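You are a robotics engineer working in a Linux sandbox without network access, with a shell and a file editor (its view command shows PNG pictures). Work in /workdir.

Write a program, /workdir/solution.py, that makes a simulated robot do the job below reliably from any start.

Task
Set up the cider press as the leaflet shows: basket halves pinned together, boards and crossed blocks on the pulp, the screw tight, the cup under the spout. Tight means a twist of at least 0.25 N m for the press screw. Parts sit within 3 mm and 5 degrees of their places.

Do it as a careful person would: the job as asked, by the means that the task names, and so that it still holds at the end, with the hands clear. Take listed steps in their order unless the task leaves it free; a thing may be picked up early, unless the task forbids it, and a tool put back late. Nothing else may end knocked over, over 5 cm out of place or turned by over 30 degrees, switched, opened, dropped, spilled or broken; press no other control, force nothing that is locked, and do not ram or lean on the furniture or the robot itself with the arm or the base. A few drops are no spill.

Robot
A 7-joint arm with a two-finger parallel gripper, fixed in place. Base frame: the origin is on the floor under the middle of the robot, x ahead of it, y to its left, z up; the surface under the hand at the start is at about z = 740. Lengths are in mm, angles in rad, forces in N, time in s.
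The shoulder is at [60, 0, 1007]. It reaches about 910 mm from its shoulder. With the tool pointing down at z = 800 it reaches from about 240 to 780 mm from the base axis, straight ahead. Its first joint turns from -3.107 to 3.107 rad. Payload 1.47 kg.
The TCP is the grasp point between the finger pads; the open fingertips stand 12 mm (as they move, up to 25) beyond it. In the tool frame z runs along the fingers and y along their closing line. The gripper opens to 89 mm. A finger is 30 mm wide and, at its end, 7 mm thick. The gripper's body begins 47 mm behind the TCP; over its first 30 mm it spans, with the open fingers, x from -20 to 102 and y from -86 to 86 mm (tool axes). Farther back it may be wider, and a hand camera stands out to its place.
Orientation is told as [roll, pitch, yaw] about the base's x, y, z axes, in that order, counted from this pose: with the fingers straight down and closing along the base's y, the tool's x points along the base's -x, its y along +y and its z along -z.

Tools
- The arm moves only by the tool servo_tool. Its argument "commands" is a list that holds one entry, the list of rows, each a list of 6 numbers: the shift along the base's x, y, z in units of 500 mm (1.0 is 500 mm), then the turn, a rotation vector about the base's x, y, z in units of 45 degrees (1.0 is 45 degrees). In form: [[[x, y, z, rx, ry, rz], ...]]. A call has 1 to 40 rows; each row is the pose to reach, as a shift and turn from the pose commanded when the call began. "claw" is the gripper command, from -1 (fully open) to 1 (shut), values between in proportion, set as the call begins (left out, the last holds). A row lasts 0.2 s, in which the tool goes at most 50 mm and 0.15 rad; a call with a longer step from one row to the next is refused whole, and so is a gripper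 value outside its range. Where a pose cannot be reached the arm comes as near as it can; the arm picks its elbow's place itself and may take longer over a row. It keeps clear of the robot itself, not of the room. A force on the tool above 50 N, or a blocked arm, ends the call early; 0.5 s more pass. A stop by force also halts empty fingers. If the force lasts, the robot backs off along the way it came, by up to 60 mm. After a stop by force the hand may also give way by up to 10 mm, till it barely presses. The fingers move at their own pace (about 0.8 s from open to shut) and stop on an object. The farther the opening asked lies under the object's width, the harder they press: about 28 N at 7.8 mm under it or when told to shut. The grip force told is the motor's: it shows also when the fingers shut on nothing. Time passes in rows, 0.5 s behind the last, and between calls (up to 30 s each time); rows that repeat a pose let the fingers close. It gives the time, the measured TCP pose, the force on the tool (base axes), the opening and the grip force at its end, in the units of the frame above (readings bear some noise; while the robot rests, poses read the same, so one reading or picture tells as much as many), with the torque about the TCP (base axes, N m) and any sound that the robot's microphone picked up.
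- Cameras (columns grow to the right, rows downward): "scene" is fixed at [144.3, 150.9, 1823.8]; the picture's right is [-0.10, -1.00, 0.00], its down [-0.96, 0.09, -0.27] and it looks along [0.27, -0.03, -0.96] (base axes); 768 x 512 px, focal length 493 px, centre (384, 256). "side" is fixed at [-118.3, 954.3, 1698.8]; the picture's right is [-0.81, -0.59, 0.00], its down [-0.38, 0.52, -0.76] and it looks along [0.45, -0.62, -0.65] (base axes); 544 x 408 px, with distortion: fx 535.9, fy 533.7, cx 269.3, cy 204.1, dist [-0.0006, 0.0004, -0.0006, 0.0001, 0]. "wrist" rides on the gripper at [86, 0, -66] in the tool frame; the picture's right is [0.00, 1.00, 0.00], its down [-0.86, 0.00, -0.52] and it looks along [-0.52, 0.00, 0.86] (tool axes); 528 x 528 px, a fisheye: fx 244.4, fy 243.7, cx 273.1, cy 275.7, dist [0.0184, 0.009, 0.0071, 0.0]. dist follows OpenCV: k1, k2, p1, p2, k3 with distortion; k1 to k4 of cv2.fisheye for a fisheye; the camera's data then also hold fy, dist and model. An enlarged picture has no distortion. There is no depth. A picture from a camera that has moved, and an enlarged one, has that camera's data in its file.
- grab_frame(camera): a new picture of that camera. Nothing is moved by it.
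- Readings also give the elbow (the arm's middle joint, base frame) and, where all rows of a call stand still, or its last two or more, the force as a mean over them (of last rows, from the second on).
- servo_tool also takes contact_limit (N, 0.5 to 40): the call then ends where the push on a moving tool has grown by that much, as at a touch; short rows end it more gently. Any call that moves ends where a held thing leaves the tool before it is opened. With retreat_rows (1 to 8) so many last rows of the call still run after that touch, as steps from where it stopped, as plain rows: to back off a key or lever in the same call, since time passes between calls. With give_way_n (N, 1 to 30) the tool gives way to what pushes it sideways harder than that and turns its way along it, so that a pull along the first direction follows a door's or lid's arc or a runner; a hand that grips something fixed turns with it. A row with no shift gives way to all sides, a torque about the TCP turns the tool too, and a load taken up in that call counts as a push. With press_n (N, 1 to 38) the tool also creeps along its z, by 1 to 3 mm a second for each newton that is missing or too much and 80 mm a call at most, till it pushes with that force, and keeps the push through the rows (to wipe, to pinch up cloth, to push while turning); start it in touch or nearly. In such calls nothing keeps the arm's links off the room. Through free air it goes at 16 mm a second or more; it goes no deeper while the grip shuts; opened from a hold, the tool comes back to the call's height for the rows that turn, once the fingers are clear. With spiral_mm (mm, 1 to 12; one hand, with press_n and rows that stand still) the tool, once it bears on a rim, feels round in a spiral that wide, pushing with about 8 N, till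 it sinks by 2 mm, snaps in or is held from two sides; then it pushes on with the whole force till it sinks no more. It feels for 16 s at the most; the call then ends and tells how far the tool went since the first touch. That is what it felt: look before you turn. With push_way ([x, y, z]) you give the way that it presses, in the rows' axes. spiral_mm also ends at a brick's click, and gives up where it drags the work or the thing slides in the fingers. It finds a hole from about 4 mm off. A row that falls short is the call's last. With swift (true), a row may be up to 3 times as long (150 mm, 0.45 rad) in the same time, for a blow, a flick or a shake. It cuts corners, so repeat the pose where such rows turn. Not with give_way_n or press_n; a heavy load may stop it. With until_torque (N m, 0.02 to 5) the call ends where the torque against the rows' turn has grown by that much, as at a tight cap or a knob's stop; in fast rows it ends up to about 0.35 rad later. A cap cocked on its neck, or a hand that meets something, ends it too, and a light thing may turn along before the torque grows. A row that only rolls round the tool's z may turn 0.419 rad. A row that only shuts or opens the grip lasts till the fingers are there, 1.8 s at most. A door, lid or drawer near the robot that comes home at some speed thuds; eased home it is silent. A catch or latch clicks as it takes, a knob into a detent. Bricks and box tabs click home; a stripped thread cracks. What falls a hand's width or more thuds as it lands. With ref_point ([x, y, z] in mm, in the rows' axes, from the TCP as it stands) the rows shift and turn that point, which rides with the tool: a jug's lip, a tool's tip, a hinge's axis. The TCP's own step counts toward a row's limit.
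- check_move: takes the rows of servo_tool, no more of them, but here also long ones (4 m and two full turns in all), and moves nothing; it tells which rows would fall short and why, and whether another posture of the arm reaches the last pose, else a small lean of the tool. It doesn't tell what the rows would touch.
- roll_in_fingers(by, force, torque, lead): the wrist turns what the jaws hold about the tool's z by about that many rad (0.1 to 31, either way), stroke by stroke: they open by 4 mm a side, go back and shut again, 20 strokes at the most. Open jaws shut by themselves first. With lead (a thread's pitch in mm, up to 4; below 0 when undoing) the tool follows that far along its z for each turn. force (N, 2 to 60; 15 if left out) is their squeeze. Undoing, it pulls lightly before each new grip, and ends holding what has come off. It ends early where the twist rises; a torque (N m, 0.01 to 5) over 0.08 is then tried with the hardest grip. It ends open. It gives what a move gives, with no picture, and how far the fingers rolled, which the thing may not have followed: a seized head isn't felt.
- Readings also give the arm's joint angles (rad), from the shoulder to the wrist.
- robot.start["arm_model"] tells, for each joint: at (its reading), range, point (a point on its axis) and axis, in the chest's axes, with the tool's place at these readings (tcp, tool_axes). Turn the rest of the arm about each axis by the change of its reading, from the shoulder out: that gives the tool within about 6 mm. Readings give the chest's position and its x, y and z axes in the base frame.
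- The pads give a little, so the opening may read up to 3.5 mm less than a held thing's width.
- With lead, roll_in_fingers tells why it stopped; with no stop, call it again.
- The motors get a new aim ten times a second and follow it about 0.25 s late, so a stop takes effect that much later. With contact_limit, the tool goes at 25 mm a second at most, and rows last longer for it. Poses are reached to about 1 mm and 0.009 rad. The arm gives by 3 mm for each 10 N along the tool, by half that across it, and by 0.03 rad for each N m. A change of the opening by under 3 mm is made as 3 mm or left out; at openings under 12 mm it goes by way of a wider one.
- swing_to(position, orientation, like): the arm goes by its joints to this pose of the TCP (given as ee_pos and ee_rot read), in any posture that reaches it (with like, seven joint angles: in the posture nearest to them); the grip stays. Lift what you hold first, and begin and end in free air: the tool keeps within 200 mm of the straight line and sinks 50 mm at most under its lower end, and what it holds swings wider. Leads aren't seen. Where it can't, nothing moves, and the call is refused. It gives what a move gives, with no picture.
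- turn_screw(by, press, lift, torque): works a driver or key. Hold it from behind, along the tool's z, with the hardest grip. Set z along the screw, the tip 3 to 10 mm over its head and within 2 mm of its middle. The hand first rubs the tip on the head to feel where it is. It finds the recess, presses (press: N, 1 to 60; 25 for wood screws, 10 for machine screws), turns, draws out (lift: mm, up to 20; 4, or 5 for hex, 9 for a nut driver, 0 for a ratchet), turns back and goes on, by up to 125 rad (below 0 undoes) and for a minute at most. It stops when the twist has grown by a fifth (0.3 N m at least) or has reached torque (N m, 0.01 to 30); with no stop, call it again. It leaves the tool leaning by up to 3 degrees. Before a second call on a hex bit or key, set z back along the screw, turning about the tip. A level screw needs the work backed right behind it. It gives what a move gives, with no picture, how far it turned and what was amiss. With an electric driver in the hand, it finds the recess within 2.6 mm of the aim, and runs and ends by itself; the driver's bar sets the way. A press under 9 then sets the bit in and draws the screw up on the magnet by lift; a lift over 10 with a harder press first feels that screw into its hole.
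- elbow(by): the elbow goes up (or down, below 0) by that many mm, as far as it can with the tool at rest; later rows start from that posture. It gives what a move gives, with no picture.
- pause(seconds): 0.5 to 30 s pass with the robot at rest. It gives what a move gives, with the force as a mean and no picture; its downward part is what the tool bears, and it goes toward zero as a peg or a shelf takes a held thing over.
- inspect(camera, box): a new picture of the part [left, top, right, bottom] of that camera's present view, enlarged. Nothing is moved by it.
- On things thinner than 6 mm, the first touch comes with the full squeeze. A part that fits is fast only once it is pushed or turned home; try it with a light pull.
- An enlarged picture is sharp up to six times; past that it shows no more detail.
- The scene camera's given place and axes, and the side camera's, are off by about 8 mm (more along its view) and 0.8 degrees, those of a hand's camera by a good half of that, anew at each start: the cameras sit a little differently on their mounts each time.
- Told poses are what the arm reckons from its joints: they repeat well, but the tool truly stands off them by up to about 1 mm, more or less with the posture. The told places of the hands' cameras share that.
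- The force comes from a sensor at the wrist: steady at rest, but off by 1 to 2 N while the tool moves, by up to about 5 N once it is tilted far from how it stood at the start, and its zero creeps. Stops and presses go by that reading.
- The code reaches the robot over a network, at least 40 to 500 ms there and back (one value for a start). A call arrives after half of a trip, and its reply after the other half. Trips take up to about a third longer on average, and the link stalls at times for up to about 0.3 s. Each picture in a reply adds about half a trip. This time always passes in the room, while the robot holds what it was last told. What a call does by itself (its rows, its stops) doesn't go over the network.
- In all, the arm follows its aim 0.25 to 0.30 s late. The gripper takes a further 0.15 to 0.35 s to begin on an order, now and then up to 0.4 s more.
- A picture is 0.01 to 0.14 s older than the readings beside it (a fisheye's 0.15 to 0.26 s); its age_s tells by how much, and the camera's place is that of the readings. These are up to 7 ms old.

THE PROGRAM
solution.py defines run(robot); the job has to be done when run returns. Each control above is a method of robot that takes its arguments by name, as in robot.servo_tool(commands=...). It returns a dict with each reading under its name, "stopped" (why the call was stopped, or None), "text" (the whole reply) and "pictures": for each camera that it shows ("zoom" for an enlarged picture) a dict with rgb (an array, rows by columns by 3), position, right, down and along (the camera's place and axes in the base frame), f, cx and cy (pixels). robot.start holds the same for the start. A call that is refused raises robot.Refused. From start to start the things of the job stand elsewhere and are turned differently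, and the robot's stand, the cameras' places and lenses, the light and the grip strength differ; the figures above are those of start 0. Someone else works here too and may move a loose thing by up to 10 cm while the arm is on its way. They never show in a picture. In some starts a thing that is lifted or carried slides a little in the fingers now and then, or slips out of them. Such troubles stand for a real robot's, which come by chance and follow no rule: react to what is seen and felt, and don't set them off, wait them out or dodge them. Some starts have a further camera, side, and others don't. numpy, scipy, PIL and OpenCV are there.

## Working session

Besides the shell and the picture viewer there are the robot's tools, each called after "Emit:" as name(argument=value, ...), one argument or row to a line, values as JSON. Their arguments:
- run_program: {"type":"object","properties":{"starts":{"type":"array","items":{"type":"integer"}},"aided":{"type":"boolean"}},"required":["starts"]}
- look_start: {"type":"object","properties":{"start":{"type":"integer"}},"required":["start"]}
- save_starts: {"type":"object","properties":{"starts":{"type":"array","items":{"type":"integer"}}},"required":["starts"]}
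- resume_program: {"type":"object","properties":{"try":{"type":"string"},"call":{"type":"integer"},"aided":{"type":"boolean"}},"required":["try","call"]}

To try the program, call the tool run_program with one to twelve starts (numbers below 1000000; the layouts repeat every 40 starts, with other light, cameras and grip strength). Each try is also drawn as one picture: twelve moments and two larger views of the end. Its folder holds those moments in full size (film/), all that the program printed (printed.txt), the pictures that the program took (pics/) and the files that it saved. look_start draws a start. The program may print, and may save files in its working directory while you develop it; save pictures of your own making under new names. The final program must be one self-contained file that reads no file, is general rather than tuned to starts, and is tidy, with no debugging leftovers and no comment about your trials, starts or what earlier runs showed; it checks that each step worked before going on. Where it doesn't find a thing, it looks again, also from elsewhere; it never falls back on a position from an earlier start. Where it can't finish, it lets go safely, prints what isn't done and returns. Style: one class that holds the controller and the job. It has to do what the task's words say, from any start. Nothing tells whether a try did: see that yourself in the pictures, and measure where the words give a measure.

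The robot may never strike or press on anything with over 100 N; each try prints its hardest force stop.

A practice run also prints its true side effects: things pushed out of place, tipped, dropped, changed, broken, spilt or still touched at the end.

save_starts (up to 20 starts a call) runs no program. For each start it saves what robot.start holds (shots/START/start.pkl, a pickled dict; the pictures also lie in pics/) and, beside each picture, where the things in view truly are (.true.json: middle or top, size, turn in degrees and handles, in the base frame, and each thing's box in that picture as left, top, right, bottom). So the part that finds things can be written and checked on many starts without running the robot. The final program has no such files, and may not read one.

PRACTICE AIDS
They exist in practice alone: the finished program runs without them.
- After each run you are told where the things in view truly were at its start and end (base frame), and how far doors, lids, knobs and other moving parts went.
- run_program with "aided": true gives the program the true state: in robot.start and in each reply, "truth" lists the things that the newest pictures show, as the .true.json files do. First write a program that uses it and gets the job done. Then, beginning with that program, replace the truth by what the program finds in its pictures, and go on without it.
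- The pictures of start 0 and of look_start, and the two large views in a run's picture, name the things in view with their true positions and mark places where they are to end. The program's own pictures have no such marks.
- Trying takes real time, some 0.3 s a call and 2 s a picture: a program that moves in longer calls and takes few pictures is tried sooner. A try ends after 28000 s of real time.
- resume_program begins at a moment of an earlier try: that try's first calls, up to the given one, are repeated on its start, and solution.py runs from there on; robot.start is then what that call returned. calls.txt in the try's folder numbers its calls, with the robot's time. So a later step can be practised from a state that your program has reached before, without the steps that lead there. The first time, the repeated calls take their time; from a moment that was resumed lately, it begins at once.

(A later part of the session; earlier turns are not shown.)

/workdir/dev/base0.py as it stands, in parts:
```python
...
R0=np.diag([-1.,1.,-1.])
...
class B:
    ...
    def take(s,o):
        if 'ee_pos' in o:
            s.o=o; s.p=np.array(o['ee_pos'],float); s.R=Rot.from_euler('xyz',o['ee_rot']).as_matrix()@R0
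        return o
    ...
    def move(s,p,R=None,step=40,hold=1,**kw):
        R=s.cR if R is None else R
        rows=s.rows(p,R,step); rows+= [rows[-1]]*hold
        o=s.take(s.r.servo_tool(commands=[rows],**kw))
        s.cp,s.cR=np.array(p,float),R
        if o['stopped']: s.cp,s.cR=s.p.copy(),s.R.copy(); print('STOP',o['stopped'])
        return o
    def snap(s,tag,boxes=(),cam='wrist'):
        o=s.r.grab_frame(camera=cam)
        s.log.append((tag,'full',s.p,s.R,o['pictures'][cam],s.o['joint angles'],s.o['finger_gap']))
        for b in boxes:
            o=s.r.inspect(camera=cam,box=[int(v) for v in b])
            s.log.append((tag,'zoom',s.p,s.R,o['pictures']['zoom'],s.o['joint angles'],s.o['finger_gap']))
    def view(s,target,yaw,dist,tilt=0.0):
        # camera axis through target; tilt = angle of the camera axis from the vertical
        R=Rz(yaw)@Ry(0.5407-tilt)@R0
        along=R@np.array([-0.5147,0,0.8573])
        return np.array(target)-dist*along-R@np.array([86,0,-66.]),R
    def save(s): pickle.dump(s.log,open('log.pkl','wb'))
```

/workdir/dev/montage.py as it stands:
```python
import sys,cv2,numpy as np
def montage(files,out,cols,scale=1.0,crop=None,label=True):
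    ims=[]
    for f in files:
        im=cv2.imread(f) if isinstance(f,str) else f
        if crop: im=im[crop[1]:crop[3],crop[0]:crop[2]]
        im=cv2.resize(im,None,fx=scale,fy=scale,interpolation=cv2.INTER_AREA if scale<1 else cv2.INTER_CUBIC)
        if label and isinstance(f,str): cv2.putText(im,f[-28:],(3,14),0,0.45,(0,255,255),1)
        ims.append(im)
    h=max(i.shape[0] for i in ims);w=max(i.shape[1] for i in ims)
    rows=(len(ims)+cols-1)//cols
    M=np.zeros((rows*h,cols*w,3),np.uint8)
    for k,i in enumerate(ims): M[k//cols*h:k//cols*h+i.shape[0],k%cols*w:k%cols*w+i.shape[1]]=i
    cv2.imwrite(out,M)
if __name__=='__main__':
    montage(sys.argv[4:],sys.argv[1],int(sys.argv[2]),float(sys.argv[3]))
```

Emit:
run_program(
  starts=[0],
)

```text
start 0: the program ran to its end; ended at 29 s after 31 calls; force stops 0; side effects: none; picture: runs/004_start0/film.png
truly, at the start (base frame, mm): press stand middle [441.0, 106.0, 824.0], turned -90.0 degrees; basket half middle [553.0, 370.0, 795.0], turned -90.0 degrees; pressing board middle [441.0, 405.0, 753.0], turned -133.0 degrees; basket half middle [679.0, -233.0, 795.0], turned -64.0 degrees; pressing board middle [516.0, -227.0, 753.0], turned 152.0 degrees; pressing block middle [259.0, 143.0, 750.0], turned -165.0 degrees; pressing block middle [305.0, 283.0, 750.0], turned -133.0 degrees; pressing block middle [321.0, 364.0, 750.0], turned -67.0 degrees; pressing block middle [274.0, 458.0, 750.0], turned -12.0 degrees; thrust disc middle [436.0, -90.0, 749.0], turned -27.0 degrees; locking pin middle [296.0, -62.0, 782.0], turned -86.0 degrees; locking pin middle [300.0, -117.0, 782.0], turned -86.0 degrees; juice cup middle [403.0, 288.0, 766.0], turned -169.0 degrees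; press screw middle [315.0, -277.0, 758.0], turned 84.0 degrees; pin rack middle [301.0, -127.0, 760.0], turned -86.0 degrees
truly, at the end (base frame, mm): press stand middle [441.0, 106.0, 824.0], turned -90.0 degrees; basket half middle [553.0, 370.0, 795.0], turned -90.0 degrees; pressing board middle [441.0, 405.0, 753.0], turned -133.0 degrees; basket half middle [679.0, -233.0, 795.0], turned -64.0 degrees; pressing board middle [516.0, -227.0, 753.0], turned 152.0 degrees; pressing block middle [259.0, 143.0, 750.0], turned -165.0 degrees; pressing block middle [305.0, 283.0, 750.0], turned -133.0 degrees; pressing block middle [321.0, 364.0, 750.0], turned -67.0 degrees; pressing block middle [274.0, 458.0, 750.0], turned -12.0 degrees; thrust disc middle [436.0, -90.0, 749.0], turned -27.0 degrees; locking pin middle [296.0, -62.0, 782.0], turned -86.0 degrees; locking pin middle [300.0, -117.0, 782.0], turned -86.0 degrees; juice cup middle [403.0, 288.0, 766.0], turned -169.0 degrees; press screw middle [315.0, -277.0, 758.0], turned 84.0 degrees; pin rack middle [301.0, -127.0, 760.0], turned -86.0 degrees; leaflet middle [715.0, 287.0, 873.0], turned -93.0 degrees
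, 0.068, 1.496, 2.786]
elbow: [1.0, 42.9, 1295.1]
joints allow a turn about the tool's z of: [0.349, -6.283]
chest position: [-0.1, 0.0, 1006.9]
chest axes: [[1.0, 0.0, 0.0], [0.0, 1.0, 0.0], [0.0, 0.0, 1.0]] ['stopped', 'text', 'time', 'ee_pos', 'ee_rot', 'ft_force', 'wrist_torque', 'finger_gap', 'finger_force', 'joint angles', 'elbow', "joints allow a turn about the tool's z of", 'chest position', 'chest axes', 'pictures'] []
0 0.54 [-0.3  0.4 -0.1] [ 0.      0.0013 -0.002 ] [-0.668, -0.606, 0.737, 2.182, 0.394, 1.447, 3.061] [-0.2, -0.1, 0.0] 3.7
0 0.0 [-0.2  0.   0.3] [0.0017 0.0033 0.001 ] [-2.306, -0.716, 1.976, 1.121, 0.557, 2.204, 2.96] [0.1, 0.2, 0.1] 6.2
1.3 0.54 [0.3 0.2 0.6] [ 0.0007 -0.0002 -0.001 ] [-1.749, 0.642, 2.169, 2.063, -0.52, 1.489, 2.417] [0.1, 0.2, 0.0] 9.9
2.4 0.54 [ 0.3 -0.4  0.2] [ 0.0006 -0.0023  0.002 ] [-1.279, 0.721, 1.859, 1.812, -0.688, 1.573, 1.405] [-0.1, 0.2, -0.1] 13.2
1.2 0.2 [-0.4  0.7  0.1] [-0.0007 -0.0038 -0.0017] [-1.194, 0.103, 1.656, 1.756, -0.328, 1.651, 2.435] [-0.1, 0.1, 0.3] 16.7
0 0.3 [-0.  -0.6 -0.6] [ 0.0019 -0.0017 -0.0005] [-1.33, -0.401, 1.307, 1.789, 0.372, 1.71, 3.058] [0.0, 0.1, 0.1] 20.2
-1.3 0.54 [ -1.1 -29.8   4.3] [0.07   0.0961 0.6086] [-2.129, -1.698, 0.55, 1.749, 1.428, 2.705, 3.058] [0.1, 0.1, 0.7] 22.9
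-2.4 0.54 [-69.9 -10.2   4.8] [0.1272 0.0484 1.707 ] [-2.129, -1.696, 0.552, 1.747, 1.426, 2.705, 3.058] [0.1, 0.0, 0.1] 24.4
-1.2 0.1 [-69.6 -10.6   4.5] [ 0.2717 -0.5567  1.5958] [-2.087, -1.422, 0.808, 1.834, 1.101, 2.641, 1.585] [0.2, 0.1, -0.2] 27.9
2.95 times; it has an f, cx and cy of its own {'position': array([ 348.9,   11.7, 1132.2]), 'right': array([-0.4583,  0.7997,  0.388 ]), 'down': array([0.8555, 0.2784, 0.4366]), 'along': array([ 0.2412,  0.5321, -0.8116]), 'f': 721.6, 'cx': 754.6, 'cy': 765.9, 'age_s': 0.24}
taken ['stopped', 'text', 'taken', 'pictures'] {'position': array([ 348.9,   11.7, 1132.2]), 'right': array([-0.4582,  0.7997,  0.3881]), 'down': array([0.8555, 0.2783, 0.4367]), 'along': array([ 0.2412,  0.5321, -0.8116]), 'f': 244.4, 'cx': 273.1, 'cy': 275.7, 'fy': 243.7, 'dist': array([0.0184, 0.009 , 0.0071, 0.    ]), 'model': 'fisheye', 'age_s': 0.24}
{'stopped': None, 'text': 'would fall short: row 2 (row 2: the arm is stretched; short by 508.0 mm and 0.0 rad; no clear posture reaches the last pose from here)', 'would fall short': 'row 2 (row 2: the arm is stretched; short by 508.0 mm and 0.0 rad; no clear posture reaches the last pose from here)', 'pictures': {}}
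```

```bash
cd /workdir; ls runs; d=$(ls -d runs/* | tail -1); ls $d $d/pics | tr '\n' ' '; cat $d/printed.txt
```

```text
003_start0
004_start0
runs/004_start0: calls.txt film film.png log.pkl pics printed.txt solution.py  runs/004_start0/pics: 000_scene.json 000_scene.png 000_side.json 000_side.png 000_wrist.json 000_wrist.png 003_wrist.json 003_wrist.png 004_zoom.json 004_zoom.png 007_wrist.json 007_wrist.png 008_zoom.json 008_zoom.png 010_wrist.json 010_wrist.png 011_zoom.json 011_zoom.png 014_wrist.json 014_wrist.png 015_zoom.json 015_zoom.png 017_wrist.json 017_wrist.png 018_zoom.json 018_zoom.png 021_wrist.json 021_wrist.png 022_zoom.json 022_zoom.png 024_wrist.json 024_wrist.png 025_zoom.json 025_zoom.png 027_wrist.json 027_wrist.png 028_zoom.json 028_zoom.png 031_wrist.json 031_wrist.png 032_zoom.json 032_zoom.png 033_zoom.json 033_zoom.png 034_wrist.json 034_wrist.png /workdir/runs/004_start0
time: 1.6
ee_pos: [399.1, -99.8, 1100.0]
ee_rot: [-0.002, 0.0, 0.0]
ft_force: [0.0, -0.1, 0.0]
wrist_torque: [0.01, 0.0, 0.0]
finger_gap: 88.8
finger_force: 0.2
joint angles: [-0.506, -0.422, 0.169, 2.063, 0.068, 1.496, 2.786]
elbow: [1.0, 42.9, 1295.1]
joints allow a turn about the tool's z of: [0.349, -6.283]
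chest position: [-0.1, 0.0, 1006.9]
chest axes: [[1.0, 0.0, 0.0], [0.0, 1.0, 0.0], [0.0, 0.0, 1.0]] ['stopped', 'text', 'time', 'ee_pos', 'ee_rot', 'ft_force', 'wrist_torque', 'finger_gap', 'finger_force', 'joint angles', 'elbow', "joints allow a turn about the tool's z of", 'chest position', 'chest axes', 'pictures'] []
0 0.54 [-0.3  0.4 -0.1] [ 0.      0.0013 -0.002 ] [-0.668, -0.606, 0.737, 2.182, 0.394, 1.447, 3.061] [-0.2, -0.1, 0.0] 3.7
0 0.0 [-0.2  0.   0.3] [0.0017 0.0033 0.001 ] [-2.306, -0.716, 1.976, 1.121, 0.557, 2.204, 2.96] [0.1, 0.2, 0.1] 6.2
1.3 0.54 [0.3 0.2 0.6] [ 0.0007 -0.0002 -0.001 ] [-1.749, 0.642, 2.169, 2.063, -0.52, 1.489, 2.417] [0.1, 0.2, 0.0] 9.9
2.4 0.54 [ 0.3 -0.4  0.2] [ 0.0006 -0.0023  0.002 ] [-1.279, 0.721, 1.859, 1.812, -0.688, 1.573, 1.405] [-0.1, 0.2, -0.1] 13.2
1.2 0.2 [-0.4  0.7  0.1] [-0.0007 -0.0038 -0.0017] [-1.194, 0.103, 1.656, 1.756, -0.328, 1.651, 2.435] [-0.1, 0.1, 0.3] 16.7
0 0.3 [-0.  -0.6 -0.6] [ 0.0019 -0.0017 -0.0005] [-1.33, -0.401, 1.307, 1.789, 0.372, 1.71, 3.058] [0.0, 0.1, 0.1] 20.2
-1.3 0.54 [ -1.1 -29.8   4.3] [0.07   0.0961 0.6086] [-2.129, -1.698, 0.55, 1.749, 1.428, 2.705, 3.058] [0.1, 0.1, 0.7] 22.9
-2.4 0.54 [-69.9 -10.2   4.8] [0.1272 0.0484 1.707 ] [-2.129, -1.696, 0.552, 1.747, 1.426, 2.705, 3.058] [0.1, 0.0, 0.1] 24.4
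-1.2 0.1 [-69.6 -10.6   4.5] [ 0.2717 -0.5567  1.5958] [-2.087, -1.422, 0.808, 1.834, 1.101, 2.641, 1.585] [0.2, 0.1, -0.2] 27.9
2.95 times; it has an f, cx and cy of its own {'position': array([ 348.9,   11.7, 1132.2]), 'right': array([-0.4583,  0.7997,  0.388 ]), 'down': array([0.8555, 0.2784, 0.4366]), 'along': array([ 0.2412,  0.5321, -0.8116]), 'f': 721.6, 'cx': 754.6, 'cy': 765.9, 'age_s': 0.24}
taken ['stopped', 'text', 'taken', 'pictures'] {'position': array([ 348.9,   11.7, 1132.2]), 'right': array([-0.4582,  0.7997,  0.3881]), 'down': array([0.8555, 0.2783, 0.4367]), 'along': array([ 0.2412,  0.5321, -0.8116]), 'f': 244.4, 'cx': 273.1, 'cy': 275.7, 'fy': 243.7, 'dist': array([0.0184, 0.009 , 0.0071, 0.    ]), 'model': 'fisheye', 'age_s': 0.24}
{'stopped': None, 'text': 'would fall short: row 2 (row 2: the arm is stretched; short by 508.0 mm and 0.0 rad; no clear posture reaches the last pose from here)', 'would fall short': 'row 2 (row 2: the arm is stretched; short by 508.0 mm and 0.0 rad; no clear posture reaches the last pose from here)', 'pictures': {}}
```

```bash
cd /workdir; python3 dev/montage.py /tmp/m1.png 3 1 runs/004_start0/pics/0{03_wrist,04_zoom,08_zoom,10_wrist,11_zoom,15_zoom,07_wrist,18_zoom,22_zoom}.png
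```

```text
(no output)
```

View /tmp/m1.png

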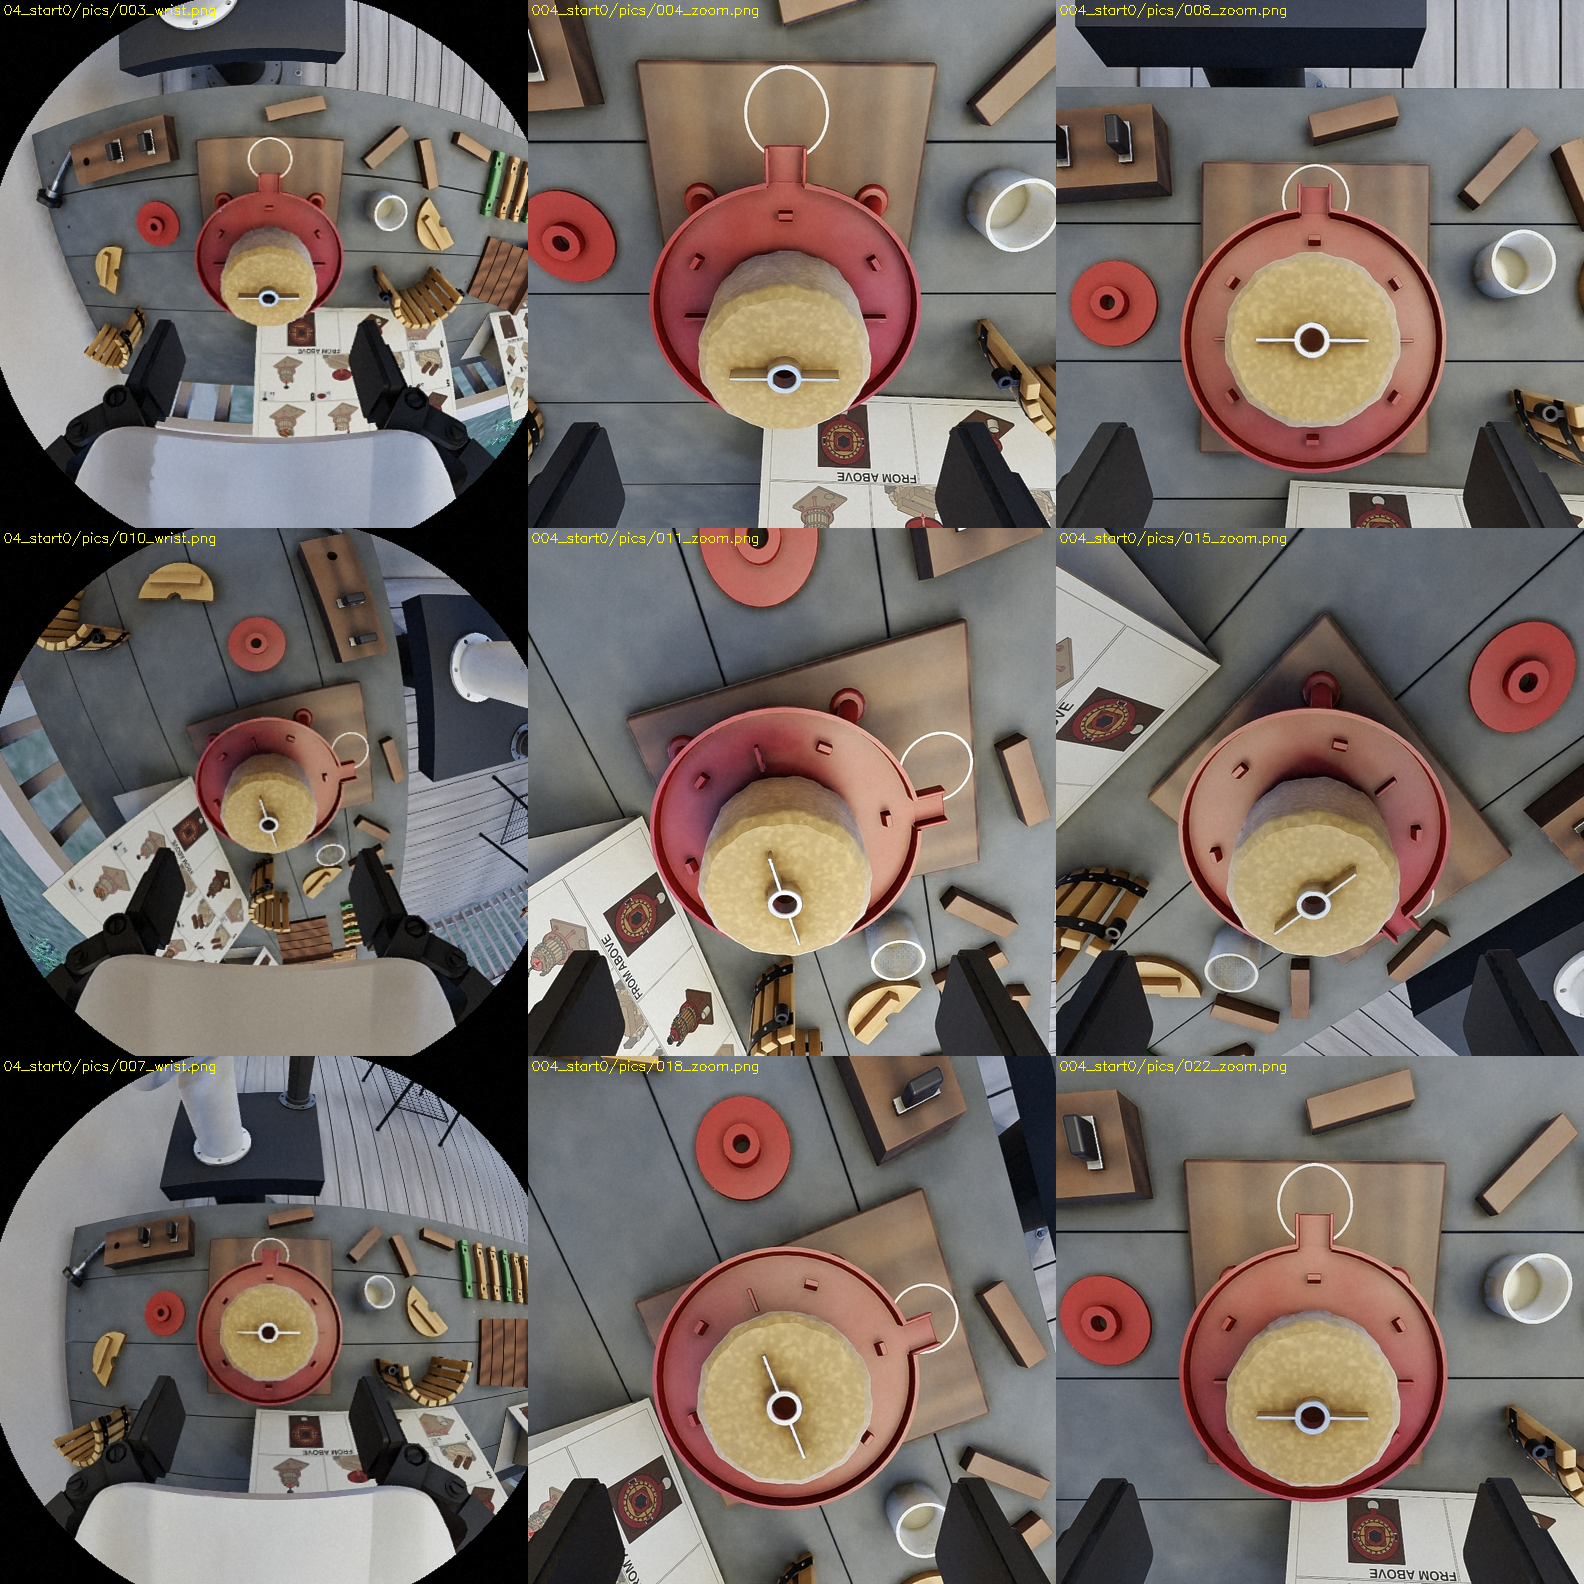

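```bash
cd /workdir; cat >> dev/base0.py <<'E'
class K(B):
    def __init__(s,robot):
        super().__init__(robot); m=robot.start['arm_model']; c=np.array(robot.start['chest position'])
        s.q0=np.array(m['at']); s.lim=np.array(m['range']); s.pt=np.array(m['point'])+c; s.ax=np.array(m['axis']); s.ax/=np.linalg.norm(s.ax,axis=1)[:,None]
        s.t0=np.array(m['tcp'])+c; s.Rt=Rot.from_matrix(np.array(m['tool_axes']).T).as_matrix()
    def fk(s,q):
        R=np.eye(3);t=np.zeros(3);P=[];A=[]
        M=Rot.from_rotvec(s.ax*(q-s.q0)[:,None]).as_matrix()
        for i in range(7):
            P.append(R@s.pt[i]+t);A.append(R@s.ax[i])
            t=t+R@(s.pt[i]-M[i]@s.pt[i]);R=R@M[i]
        return R@s.t0+t,R@s.Rt,np.array(P),np.array(A)
    def ik(s,p,R):
        az=np.arctan2(p[1],p[0]-60); best=None
        for j7 in (-2,0,2):
            q=np.array([az,0,0,1.4,0,1.4,j7])
            for it in range(80):
                t,Q,P,A=s.fk(q); e=np.r_[p-t,300*Rot.from_matrix(R@Q.T).as_rotvec(),-20*q[2]*(it<60)]
                J=np.vstack([np.cross(A,t-P).T,300*A.T,[0,0,20,0,0,0,0]])
                d=np.linalg.solve(J.T@J+25*np.eye(7),J.T@e); q=np.clip(q+d/max(1,np.abs(d).max()/0.4),s.lim[:,0]+.05,s.lim[:,1]-.05)
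            err=np.linalg.norm(e[:6])+abs(q[2])
            if best is None or err<best[0]: best=(err,q)
        return best
    def goto(s,p,R,safe=1080):
        p=np.array(p,float); e,q=s.ik(p,R)
        if e>2: print('unreachable',p,e); return False
        if s.cp[2]<safe: s.move([s.cp[0],s.cp[1],safe])
        up=np.array([p[0],p[1],max(safe,p[2])]); e,q=s.ik(up,R); t=s.o['time']
        try: o=s.take(s.r.swing_to(position=up.tolist(),orientation=Rot.from_matrix(R@R0.T).as_euler('xyz').tolist(),like=q.tolist()))
        except s.r.Refused as ex: print('refused',ex); return False
        print('swing',round(o['time']-t,1),np.round(s.p-up,1),np.round(Rot.from_matrix(s.R@R.T).as_rotvec(),4),np.round(np.array(o['joint angles'])-q,2),o['stopped'])
        s.cp,s.cR=up,R
        s.move(p,R,hold=2); print('   at',np.round(s.p-p,1),np.round(Rot.from_matrix(s.R@R.T).as_rotvec(),4))
        return True
E
cat dev/base0.py > solution.py; cat >> solution.py <<'E'
def run(robot):
    b=K(robot)
    def sq(h,dx=0,dy=0): return [273+dx-h,276+dy-h,273+dx+h,276+dy+h]
    def shoot(tag,c,dist,views,boxes):
        for yaw,tilt in views:
            p,R=b.view(c,yaw,dist,tilt)
            if b.goto(p,R): b.snap(tag,boxes)
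    shoot('stand',[470,106,860],260,((0.5,0.54),(1.8,0.1),(3.3,0.54),(4.8,0.54),(3.3,0.0)),[sq(130,0,-20),sq(60,0,20)])
    shoot('stand2',[370,106,810],230,((1.9,0.8),(4.6,0.8)),[sq(110)])
    shoot('basket',[560,370,810],250,((0.8,0.7),(0.8,0.0),(2.2,0.6),(5.2,0.6)),[sq(110),])
    shoot('board',[441,405,755],190,((0.9,0.6),(2.4,0.05),(5.5,0.6)),[sq(90)])
    shoot('cup',[403,288,770],190,((0.9,0.6),(2.4,0.05),(5.5,0.6)),[sq(60)])
    shoot('block',[321,364,755],190,((1.2,0.6),(2.4,0.05),(5.5,0.6)),[sq(70)])
    shoot('disc',[436,-90,750],190,((0.1,0.6),(4.7,0.05),(4.0,0.6)),[sq(70)])
    shoot('pins',[298,-90,790],170,((0.1,0.6),(4.7,0.05),(4.0,0.6),(3.1,0.8)),[sq(80)])
    shoot('screw',[300,-255,755],230,((4.7,0.3),(4.2,0.6),(5.2,0.6)),[sq(80)])
    b.save()
E
```

```text
(no output)
```

Emit:
run_program(
  starts=[0],
)

```text
start 0: the program ran to its end; ended at 215 s after 141 calls; force stops 0; side effects: none; picture: runs/005_start0/film.png
truly, at the start (base frame, mm): press stand middle [441.0, 106.0, 824.0], turned -90.0 degrees; basket half middle [553.0, 370.0, 795.0], turned -90.0 degrees; pressing board middle [441.0, 405.0, 753.0], turned -133.0 degrees; basket half middle [679.0, -233.0, 795.0], turned -64.0 degrees; pressing board middle [516.0, -227.0, 753.0], turned 152.0 degrees; pressing block middle [259.0, 143.0, 750.0], turned -165.0 degrees; pressing block middle [305.0, 283.0, 750.0], turned -133.0 degrees; pressing block middle [321.0, 364.0, 750.0], turned -67.0 degrees; pressing block middle [274.0, 458.0, 750.0], turned -12.0 degrees; thrust disc middle [436.0, -90.0, 749.0], turned -27.0 degrees; locking pin middle [296.0, -62.0, 782.0], turned -86.0 degrees; locking pin middle [300.0, -117.0, 782.0], turned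 -86.0 degrees; juice cup middle [403.0, 288.0, 766.0], turned -169.0 degrees; press screw middle [315.0, -277.0, 758.0], turned 84.0 degrees; pin rack middle [301.0, -127.0, 760.0], turned -86.0 degrees
truly, at the end (base frame, mm): press stand middle [441.0, 106.0, 824.0], turned -90.0 degrees; basket half middle [553.0, 370.0, 795.0], turned -90.0 degrees; pressing board middle [441.0, 405.0, 753.0], turned -133.0 degrees; basket half middle [679.0, -233.0, 795.0], turned -64.0 degrees; pressing board middle [516.0, -227.0, 753.0], turned 152.0 degrees; pressing block middle [259.0, 143.0, 750.0], turned -165.0 degrees; pressing block middle [305.0, 283.0, 750.0], turned -133.0 degrees; pressing block middle [321.0, 364.0, 750.0], turned -67.0 degrees; pressing block middle [274.0, 458.0, 750.0], turned -12.0 degrees; thrust disc middle [436.0, -90.0, 749.0], turned -27.0 degrees; locking pin middle [296.0, -62.0, 782.0], turned -86.0 degrees; locking pin middle [300.0, -117.0, 782.0], turned -86.0 degrees; juice cup middle [403.0, 288.0, 766.0], turned -169.0 degrees; press screw middle [315.0, -277.0, 758.0], turned 84.0 degrees; pin rack middle [301.0, -127.0, 760.0], turned -86.0 degrees
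01] None
   at [-0.7 -0.1 -0.3] [-0.0015  0.001  -0.0009]
swing 4.6 [-0.4 -0.1  0.5] [ 0.0045  0.0002 -0.0006] [-0.08 -0.    0.09  0.01 -0.02 -0.    0.02] None
   at [ 0.  -0.6 -0.2] [ 0.0023 -0.0005 -0.0007]
swing 5.9 [-0.1 -0.2  0.1] [ 0.0001 -0.0026 -0.0011] [-0.02 -0.    0.02  0.    0.   -0.   -0.  ] None
   at [-0.3 -0.5 -0.2] [ 0.0001 -0.0026  0.0009]
swing 2.1 [0.1 0.7 0. ] [ 0.0017 -0.002  -0.0006] [-0.08 -0.    0.08  0.    0.01 -0.01 -0.  ] None
   at [ 0.2 -0.6  0.2] [ 0.0017 -0.002  -0.0006]
swing 4.7 [-0.2 -0.2 -0.2] [-0.0033 -0.0033  0.0012] [ 0.09 -0.   -0.08  0.   -0.01  0.    0.01] None
   at [-0.3  0.  -0.3] [ 0.0016 -0.0012  0.0013]
swing 5.9 [ 0.4 -0.2 -0.1] [-0.0012  0.0005  0.002 ] [-0.03  0.    0.02 -0.    0.    0.   -0.01] None
   at [-0.5 -0.2 -0.2] [-0.0031  0.0012  0.002 ]
swing 1.9 [0.3 0.2 0.1] [-0.0008  0.003   0.0036] [-0.2  0.   0.2 -0.  -0.   0.   0. ] None
   at [-0.7 -0.  -0.5] [-0.0008  0.003   0.0006]
swing 4.7 [-0.1 -0.1  0. ] [-0.0019  0.0023  0.005 ] [-0.14  0.    0.13 -0.    0.01  0.   -0.01] None
   at [0.1 0.5 0.2] [-0.0019  0.0023  0.005 ]
swing 5.5 [-0.2 -0.3  0.2] [-0.0001  0.0013 -0.004 ] [-0.01  0.    0.01 -0.    0.    0.    0.  ] None
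   at [-0.5 -0.1 -0.1] [-0.0021  0.0011 -0.0021]
swing 6.5 [-0.3  0.1  0.3] [ 0.0013  0.0017 -0.0019] [ 0.13 -0.   -0.12  0.   -0.01 -0.    0.01] None
   at [-0.1 -0.   0.1] [ 0.0013  0.0017 -0.0019]
swing 2.2 [ 0.6 -0.3  0.4] [-0.003  -0.004   0.0005] [-0.01 -0.    0.01  0.   -0.   -0.   -0.  ] None
   at [-0.5 -0.4 -0.5] [-0.0011 -0.0017  0.0003]
refused it found no way there; nothing moved
swing 2.7 [-0.1 -0.2 -0.1] [-0.0007  0.      0.0002] [ 0.06 -0.   -0.05  0.   -0.01 -0.01  0.02] None
   at [-0.5  0.4  0.1] [-0.0007 -0.0018 -0.0008]
swing 2.3 [ 0.5 -0.1  0.3] [-0.0033  0.0003 -0.0037] [-0.02 -0.    0.01  0.    0.01 -0.   -0.01] None
   at [-0.5  0.4 -0.1] [-0.002   0.0018 -0.0018]
swing 2.0 [ 0.4 -0.1  0.3] [-0.0019  0.0008 -0.0015] [ 0.01 -0.   -0.01 -0.   -0.    0.    0.01] None
   at [-0.3  0.1 -0.1] [-0.002  -0.0012  0.0015]
swing 3.4 [ 0.1 -0.4 -0.3] [-0.0017 -0.0019 -0.0053] [ 0.05 -0.   -0.04  0.   -0.01 -0.01  0.01] None
   at [ 0.3  0.3 -0.2] [0.0023 0.0019 0.0037]
swing 1.8 [ 0.1  0.1 -0.3] [-0.0017 -0.0036 -0.0016] [ 0.03 -0.   -0.02  0.   -0.01 -0.    0.01] None
   at [-0.1 -0.3 -0. ] [ 0.0002 -0.0024 -0.0027]
swing 2.2 [-0.4 -0.   0.2] [ 0.0021 -0.0012  0.0033] [ 0.07 -0.   -0.05 -0.   -0.03  0.    0.03] None
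   at [-0.   0.3 -0.3] [ 0.0021 -0.0012  0.0033]
```

```bash
cd /workdir; d=$(ls -d runs/* | tail -1); echo $d; head -30 $d/printed.txt; grep -n "unreach\|refus\|STOP" $d/printed.txt
```

```text
runs/005_start0
swing 1.9 [-0.8  0.2  0. ] [-0.0011  0.002   0.003 ] [-0.03 -0.    0.02 -0.    0.01  0.   -0.01] None
   at [-0.3  0.2 -0.1] [-0.0016  0.0029  0.001 ]
swing 1.9 [-0.   0.1  0.3] [0.0007 0.0002 0.003 ] [-0.05 -0.    0.05  0.    0.01 -0.   -0.01] None
   at [-0.   0.4 -0. ] [ 0.0024  0.0015 -0.0014]
swing 3.0 [-0.1 -0.5  0.2] [ 0.0007 -0.0042 -0.0028] [ 0.14 -0.   -0.14  0.01 -0.   -0.01  0.01] None
   at [-0.5  0.3 -0.5] [-0.0015 -0.0036 -0.0028]
swing 2.5 [-0.   0.2  0.1] [ 0.0015 -0.0019 -0.0018] [-0. -0.  0.  0.  0. -0.  0.] None
   at [-0.2  0.3 -0. ] [ 0.0015 -0.0019 -0.0008]
swing 2.6 [-0.  -0.1  0.2] [-0.0005 -0.0024 -0.0003] [-0.01 -0.    0.01  0.    0.01 -0.   -0.01] None
   at [-0.6  0.2  0.4] [-0.0025 -0.0007  0.0006]
swing 2.0 [ 0.  -0.5  0.2] [ 0.0007  0.0002 -0.001 ] [-0.  0.  0. -0.  0.  0. -0.] None
   at [ 0.   0.  -0.2] [0.     0.0021 0.0035]
swing 3.1 [ 0.1 -0.  -0.4] [-0.0007  0.0001  0.0002] [-0.02 -0.    0.02  0.    0.   -0.   -0.  ] None
   at [-0.4 -0.3  0. ] [-0.0005  0.002  -0.0003]
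swing 5.2 [-0.4 -0.3 -0.3] [-0.0015 -0.004  -0.0016] [-0.08 -0.    0.09  0.   -0.02 -0.    0.01] None
   at [-0.1 -0.1 -0.3] [-0.003  -0.0026 -0.0016]
unreachable [587.70168966 398.52272777 959.13259751] 94.16612526840521
swing 2.6 [-0.   0.2  0.4] [ 0.0027 -0.0042  0.0007] [-0.02 -0.01  0.05  0.01 -0.03 -0.01  0.01] None
   at [ 0.3 -0.5 -0. ] [ 0.0014  0.001  -0.001 ]
swing 4.1 [0.1 0.1 0. ] [ 0.0012 -0.0039 -0.0026] [-0.02 -0.01  0.06  0.03 -0.04 -0.01  0.02] None
   at [-0.2 -0.3 -0.2] [ 0.0012 -0.0039 -0.0026]
unreachable [430.11293435 391.28057476 851.01778372] 11.62984735922845
swing 4.5 [ 0.4 -0.2  0. ] [-0.0035  0.0014 -0.0039] [ 0.04  0.   -0.05 -0.    0.02  0.   -0.01] None
   at [-0.7 -0.1 -0.3] [-0.0015  0.001  -0.0009]
swing 4.6 [-0.4 -0.1  0.5] [ 0.0045  0.0002 -0.0006] [-0.08 -0.    0.09  0.01 -0.02 -0.    0.02] None
   at [ 0.  -0.6 -0.2] [ 0.0023 -0.0005 -0.0007]
swing 5.9 [-0.1 -0.2  0.1] [ 0.0001 -0.0026 -0.0011] [-0.02 -0.    0.02  0.    0.   -0.   -0.  ] None
   at [-0.3 -0.5 -0.2] [ 0.0001 -0.0026  0.0009]
swing 2.1 [0.1 0.7 0. ] [ 0.0017 -0.002  -0.0006] [-0.08 -0.    0.08  0.    0.01 -0.01 -0.  ] None
   at [ 0.2 -0.6  0.2] [ 0.0017 -0.002  -0.0006]
17:unreachable [587.70168966 398.52272777 959.13259751] 94.16612526840521
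22:unreachable [430.11293435 391.28057476 851.01778372] 11.62984735922845
45:refused it found no way there; nothing moved
```

```bash
cd /workdir; cat > /tmp/a.py <<'E'
import pickle,cv2,sys,numpy as np
sys.path.insert(0,'dev'); from montage import montage
L=pickle.load(open('runs/005_start0/log.pkl','rb'))
z=[(i,l) for i,l in enumerate(L) if l[1]=='zoom']
print([(i,l[0]) for i,l in z])
def im(i):
    a=L[i][4]['rgb'][:,:,::-1].copy(); cv2.putText(a,str(i),(3,16),0,0.6,(0,255,255),2); return a
montage([im(i) for i,l in z if l[0] in('stand2','basket','pins')],'/tmp/m1.png',3)
montage([im(i) for i,l in z if l[0] in('board','cup','disc','screw')],'/tmp/m2.png',4,0.8)
E
python3 /tmp/a.py
```

```text
[(1, 'stand'), (2, 'stand'), (4, 'stand'), (5, 'stand'), (7, 'stand'), (8, 'stand'), (10, 'stand'), (11, 'stand'), (13, 'stand'), (14, 'stand'), (16, 'stand2'), (18, 'stand2'), (20, 'basket'), (22, 'basket'), (24, 'basket'), (26, 'board'), (28, 'board'), (30, 'cup'), (32, 'cup'), (34, 'cup'), (36, 'block'), (38, 'block'), (40, 'block'), (42, 'disc'), (44, 'disc'), (46, 'disc'), (48, 'pins'), (50, 'pins'), (52, 'pins'), (54, 'screw'), (56, 'screw'), (58, 'screw')]
```

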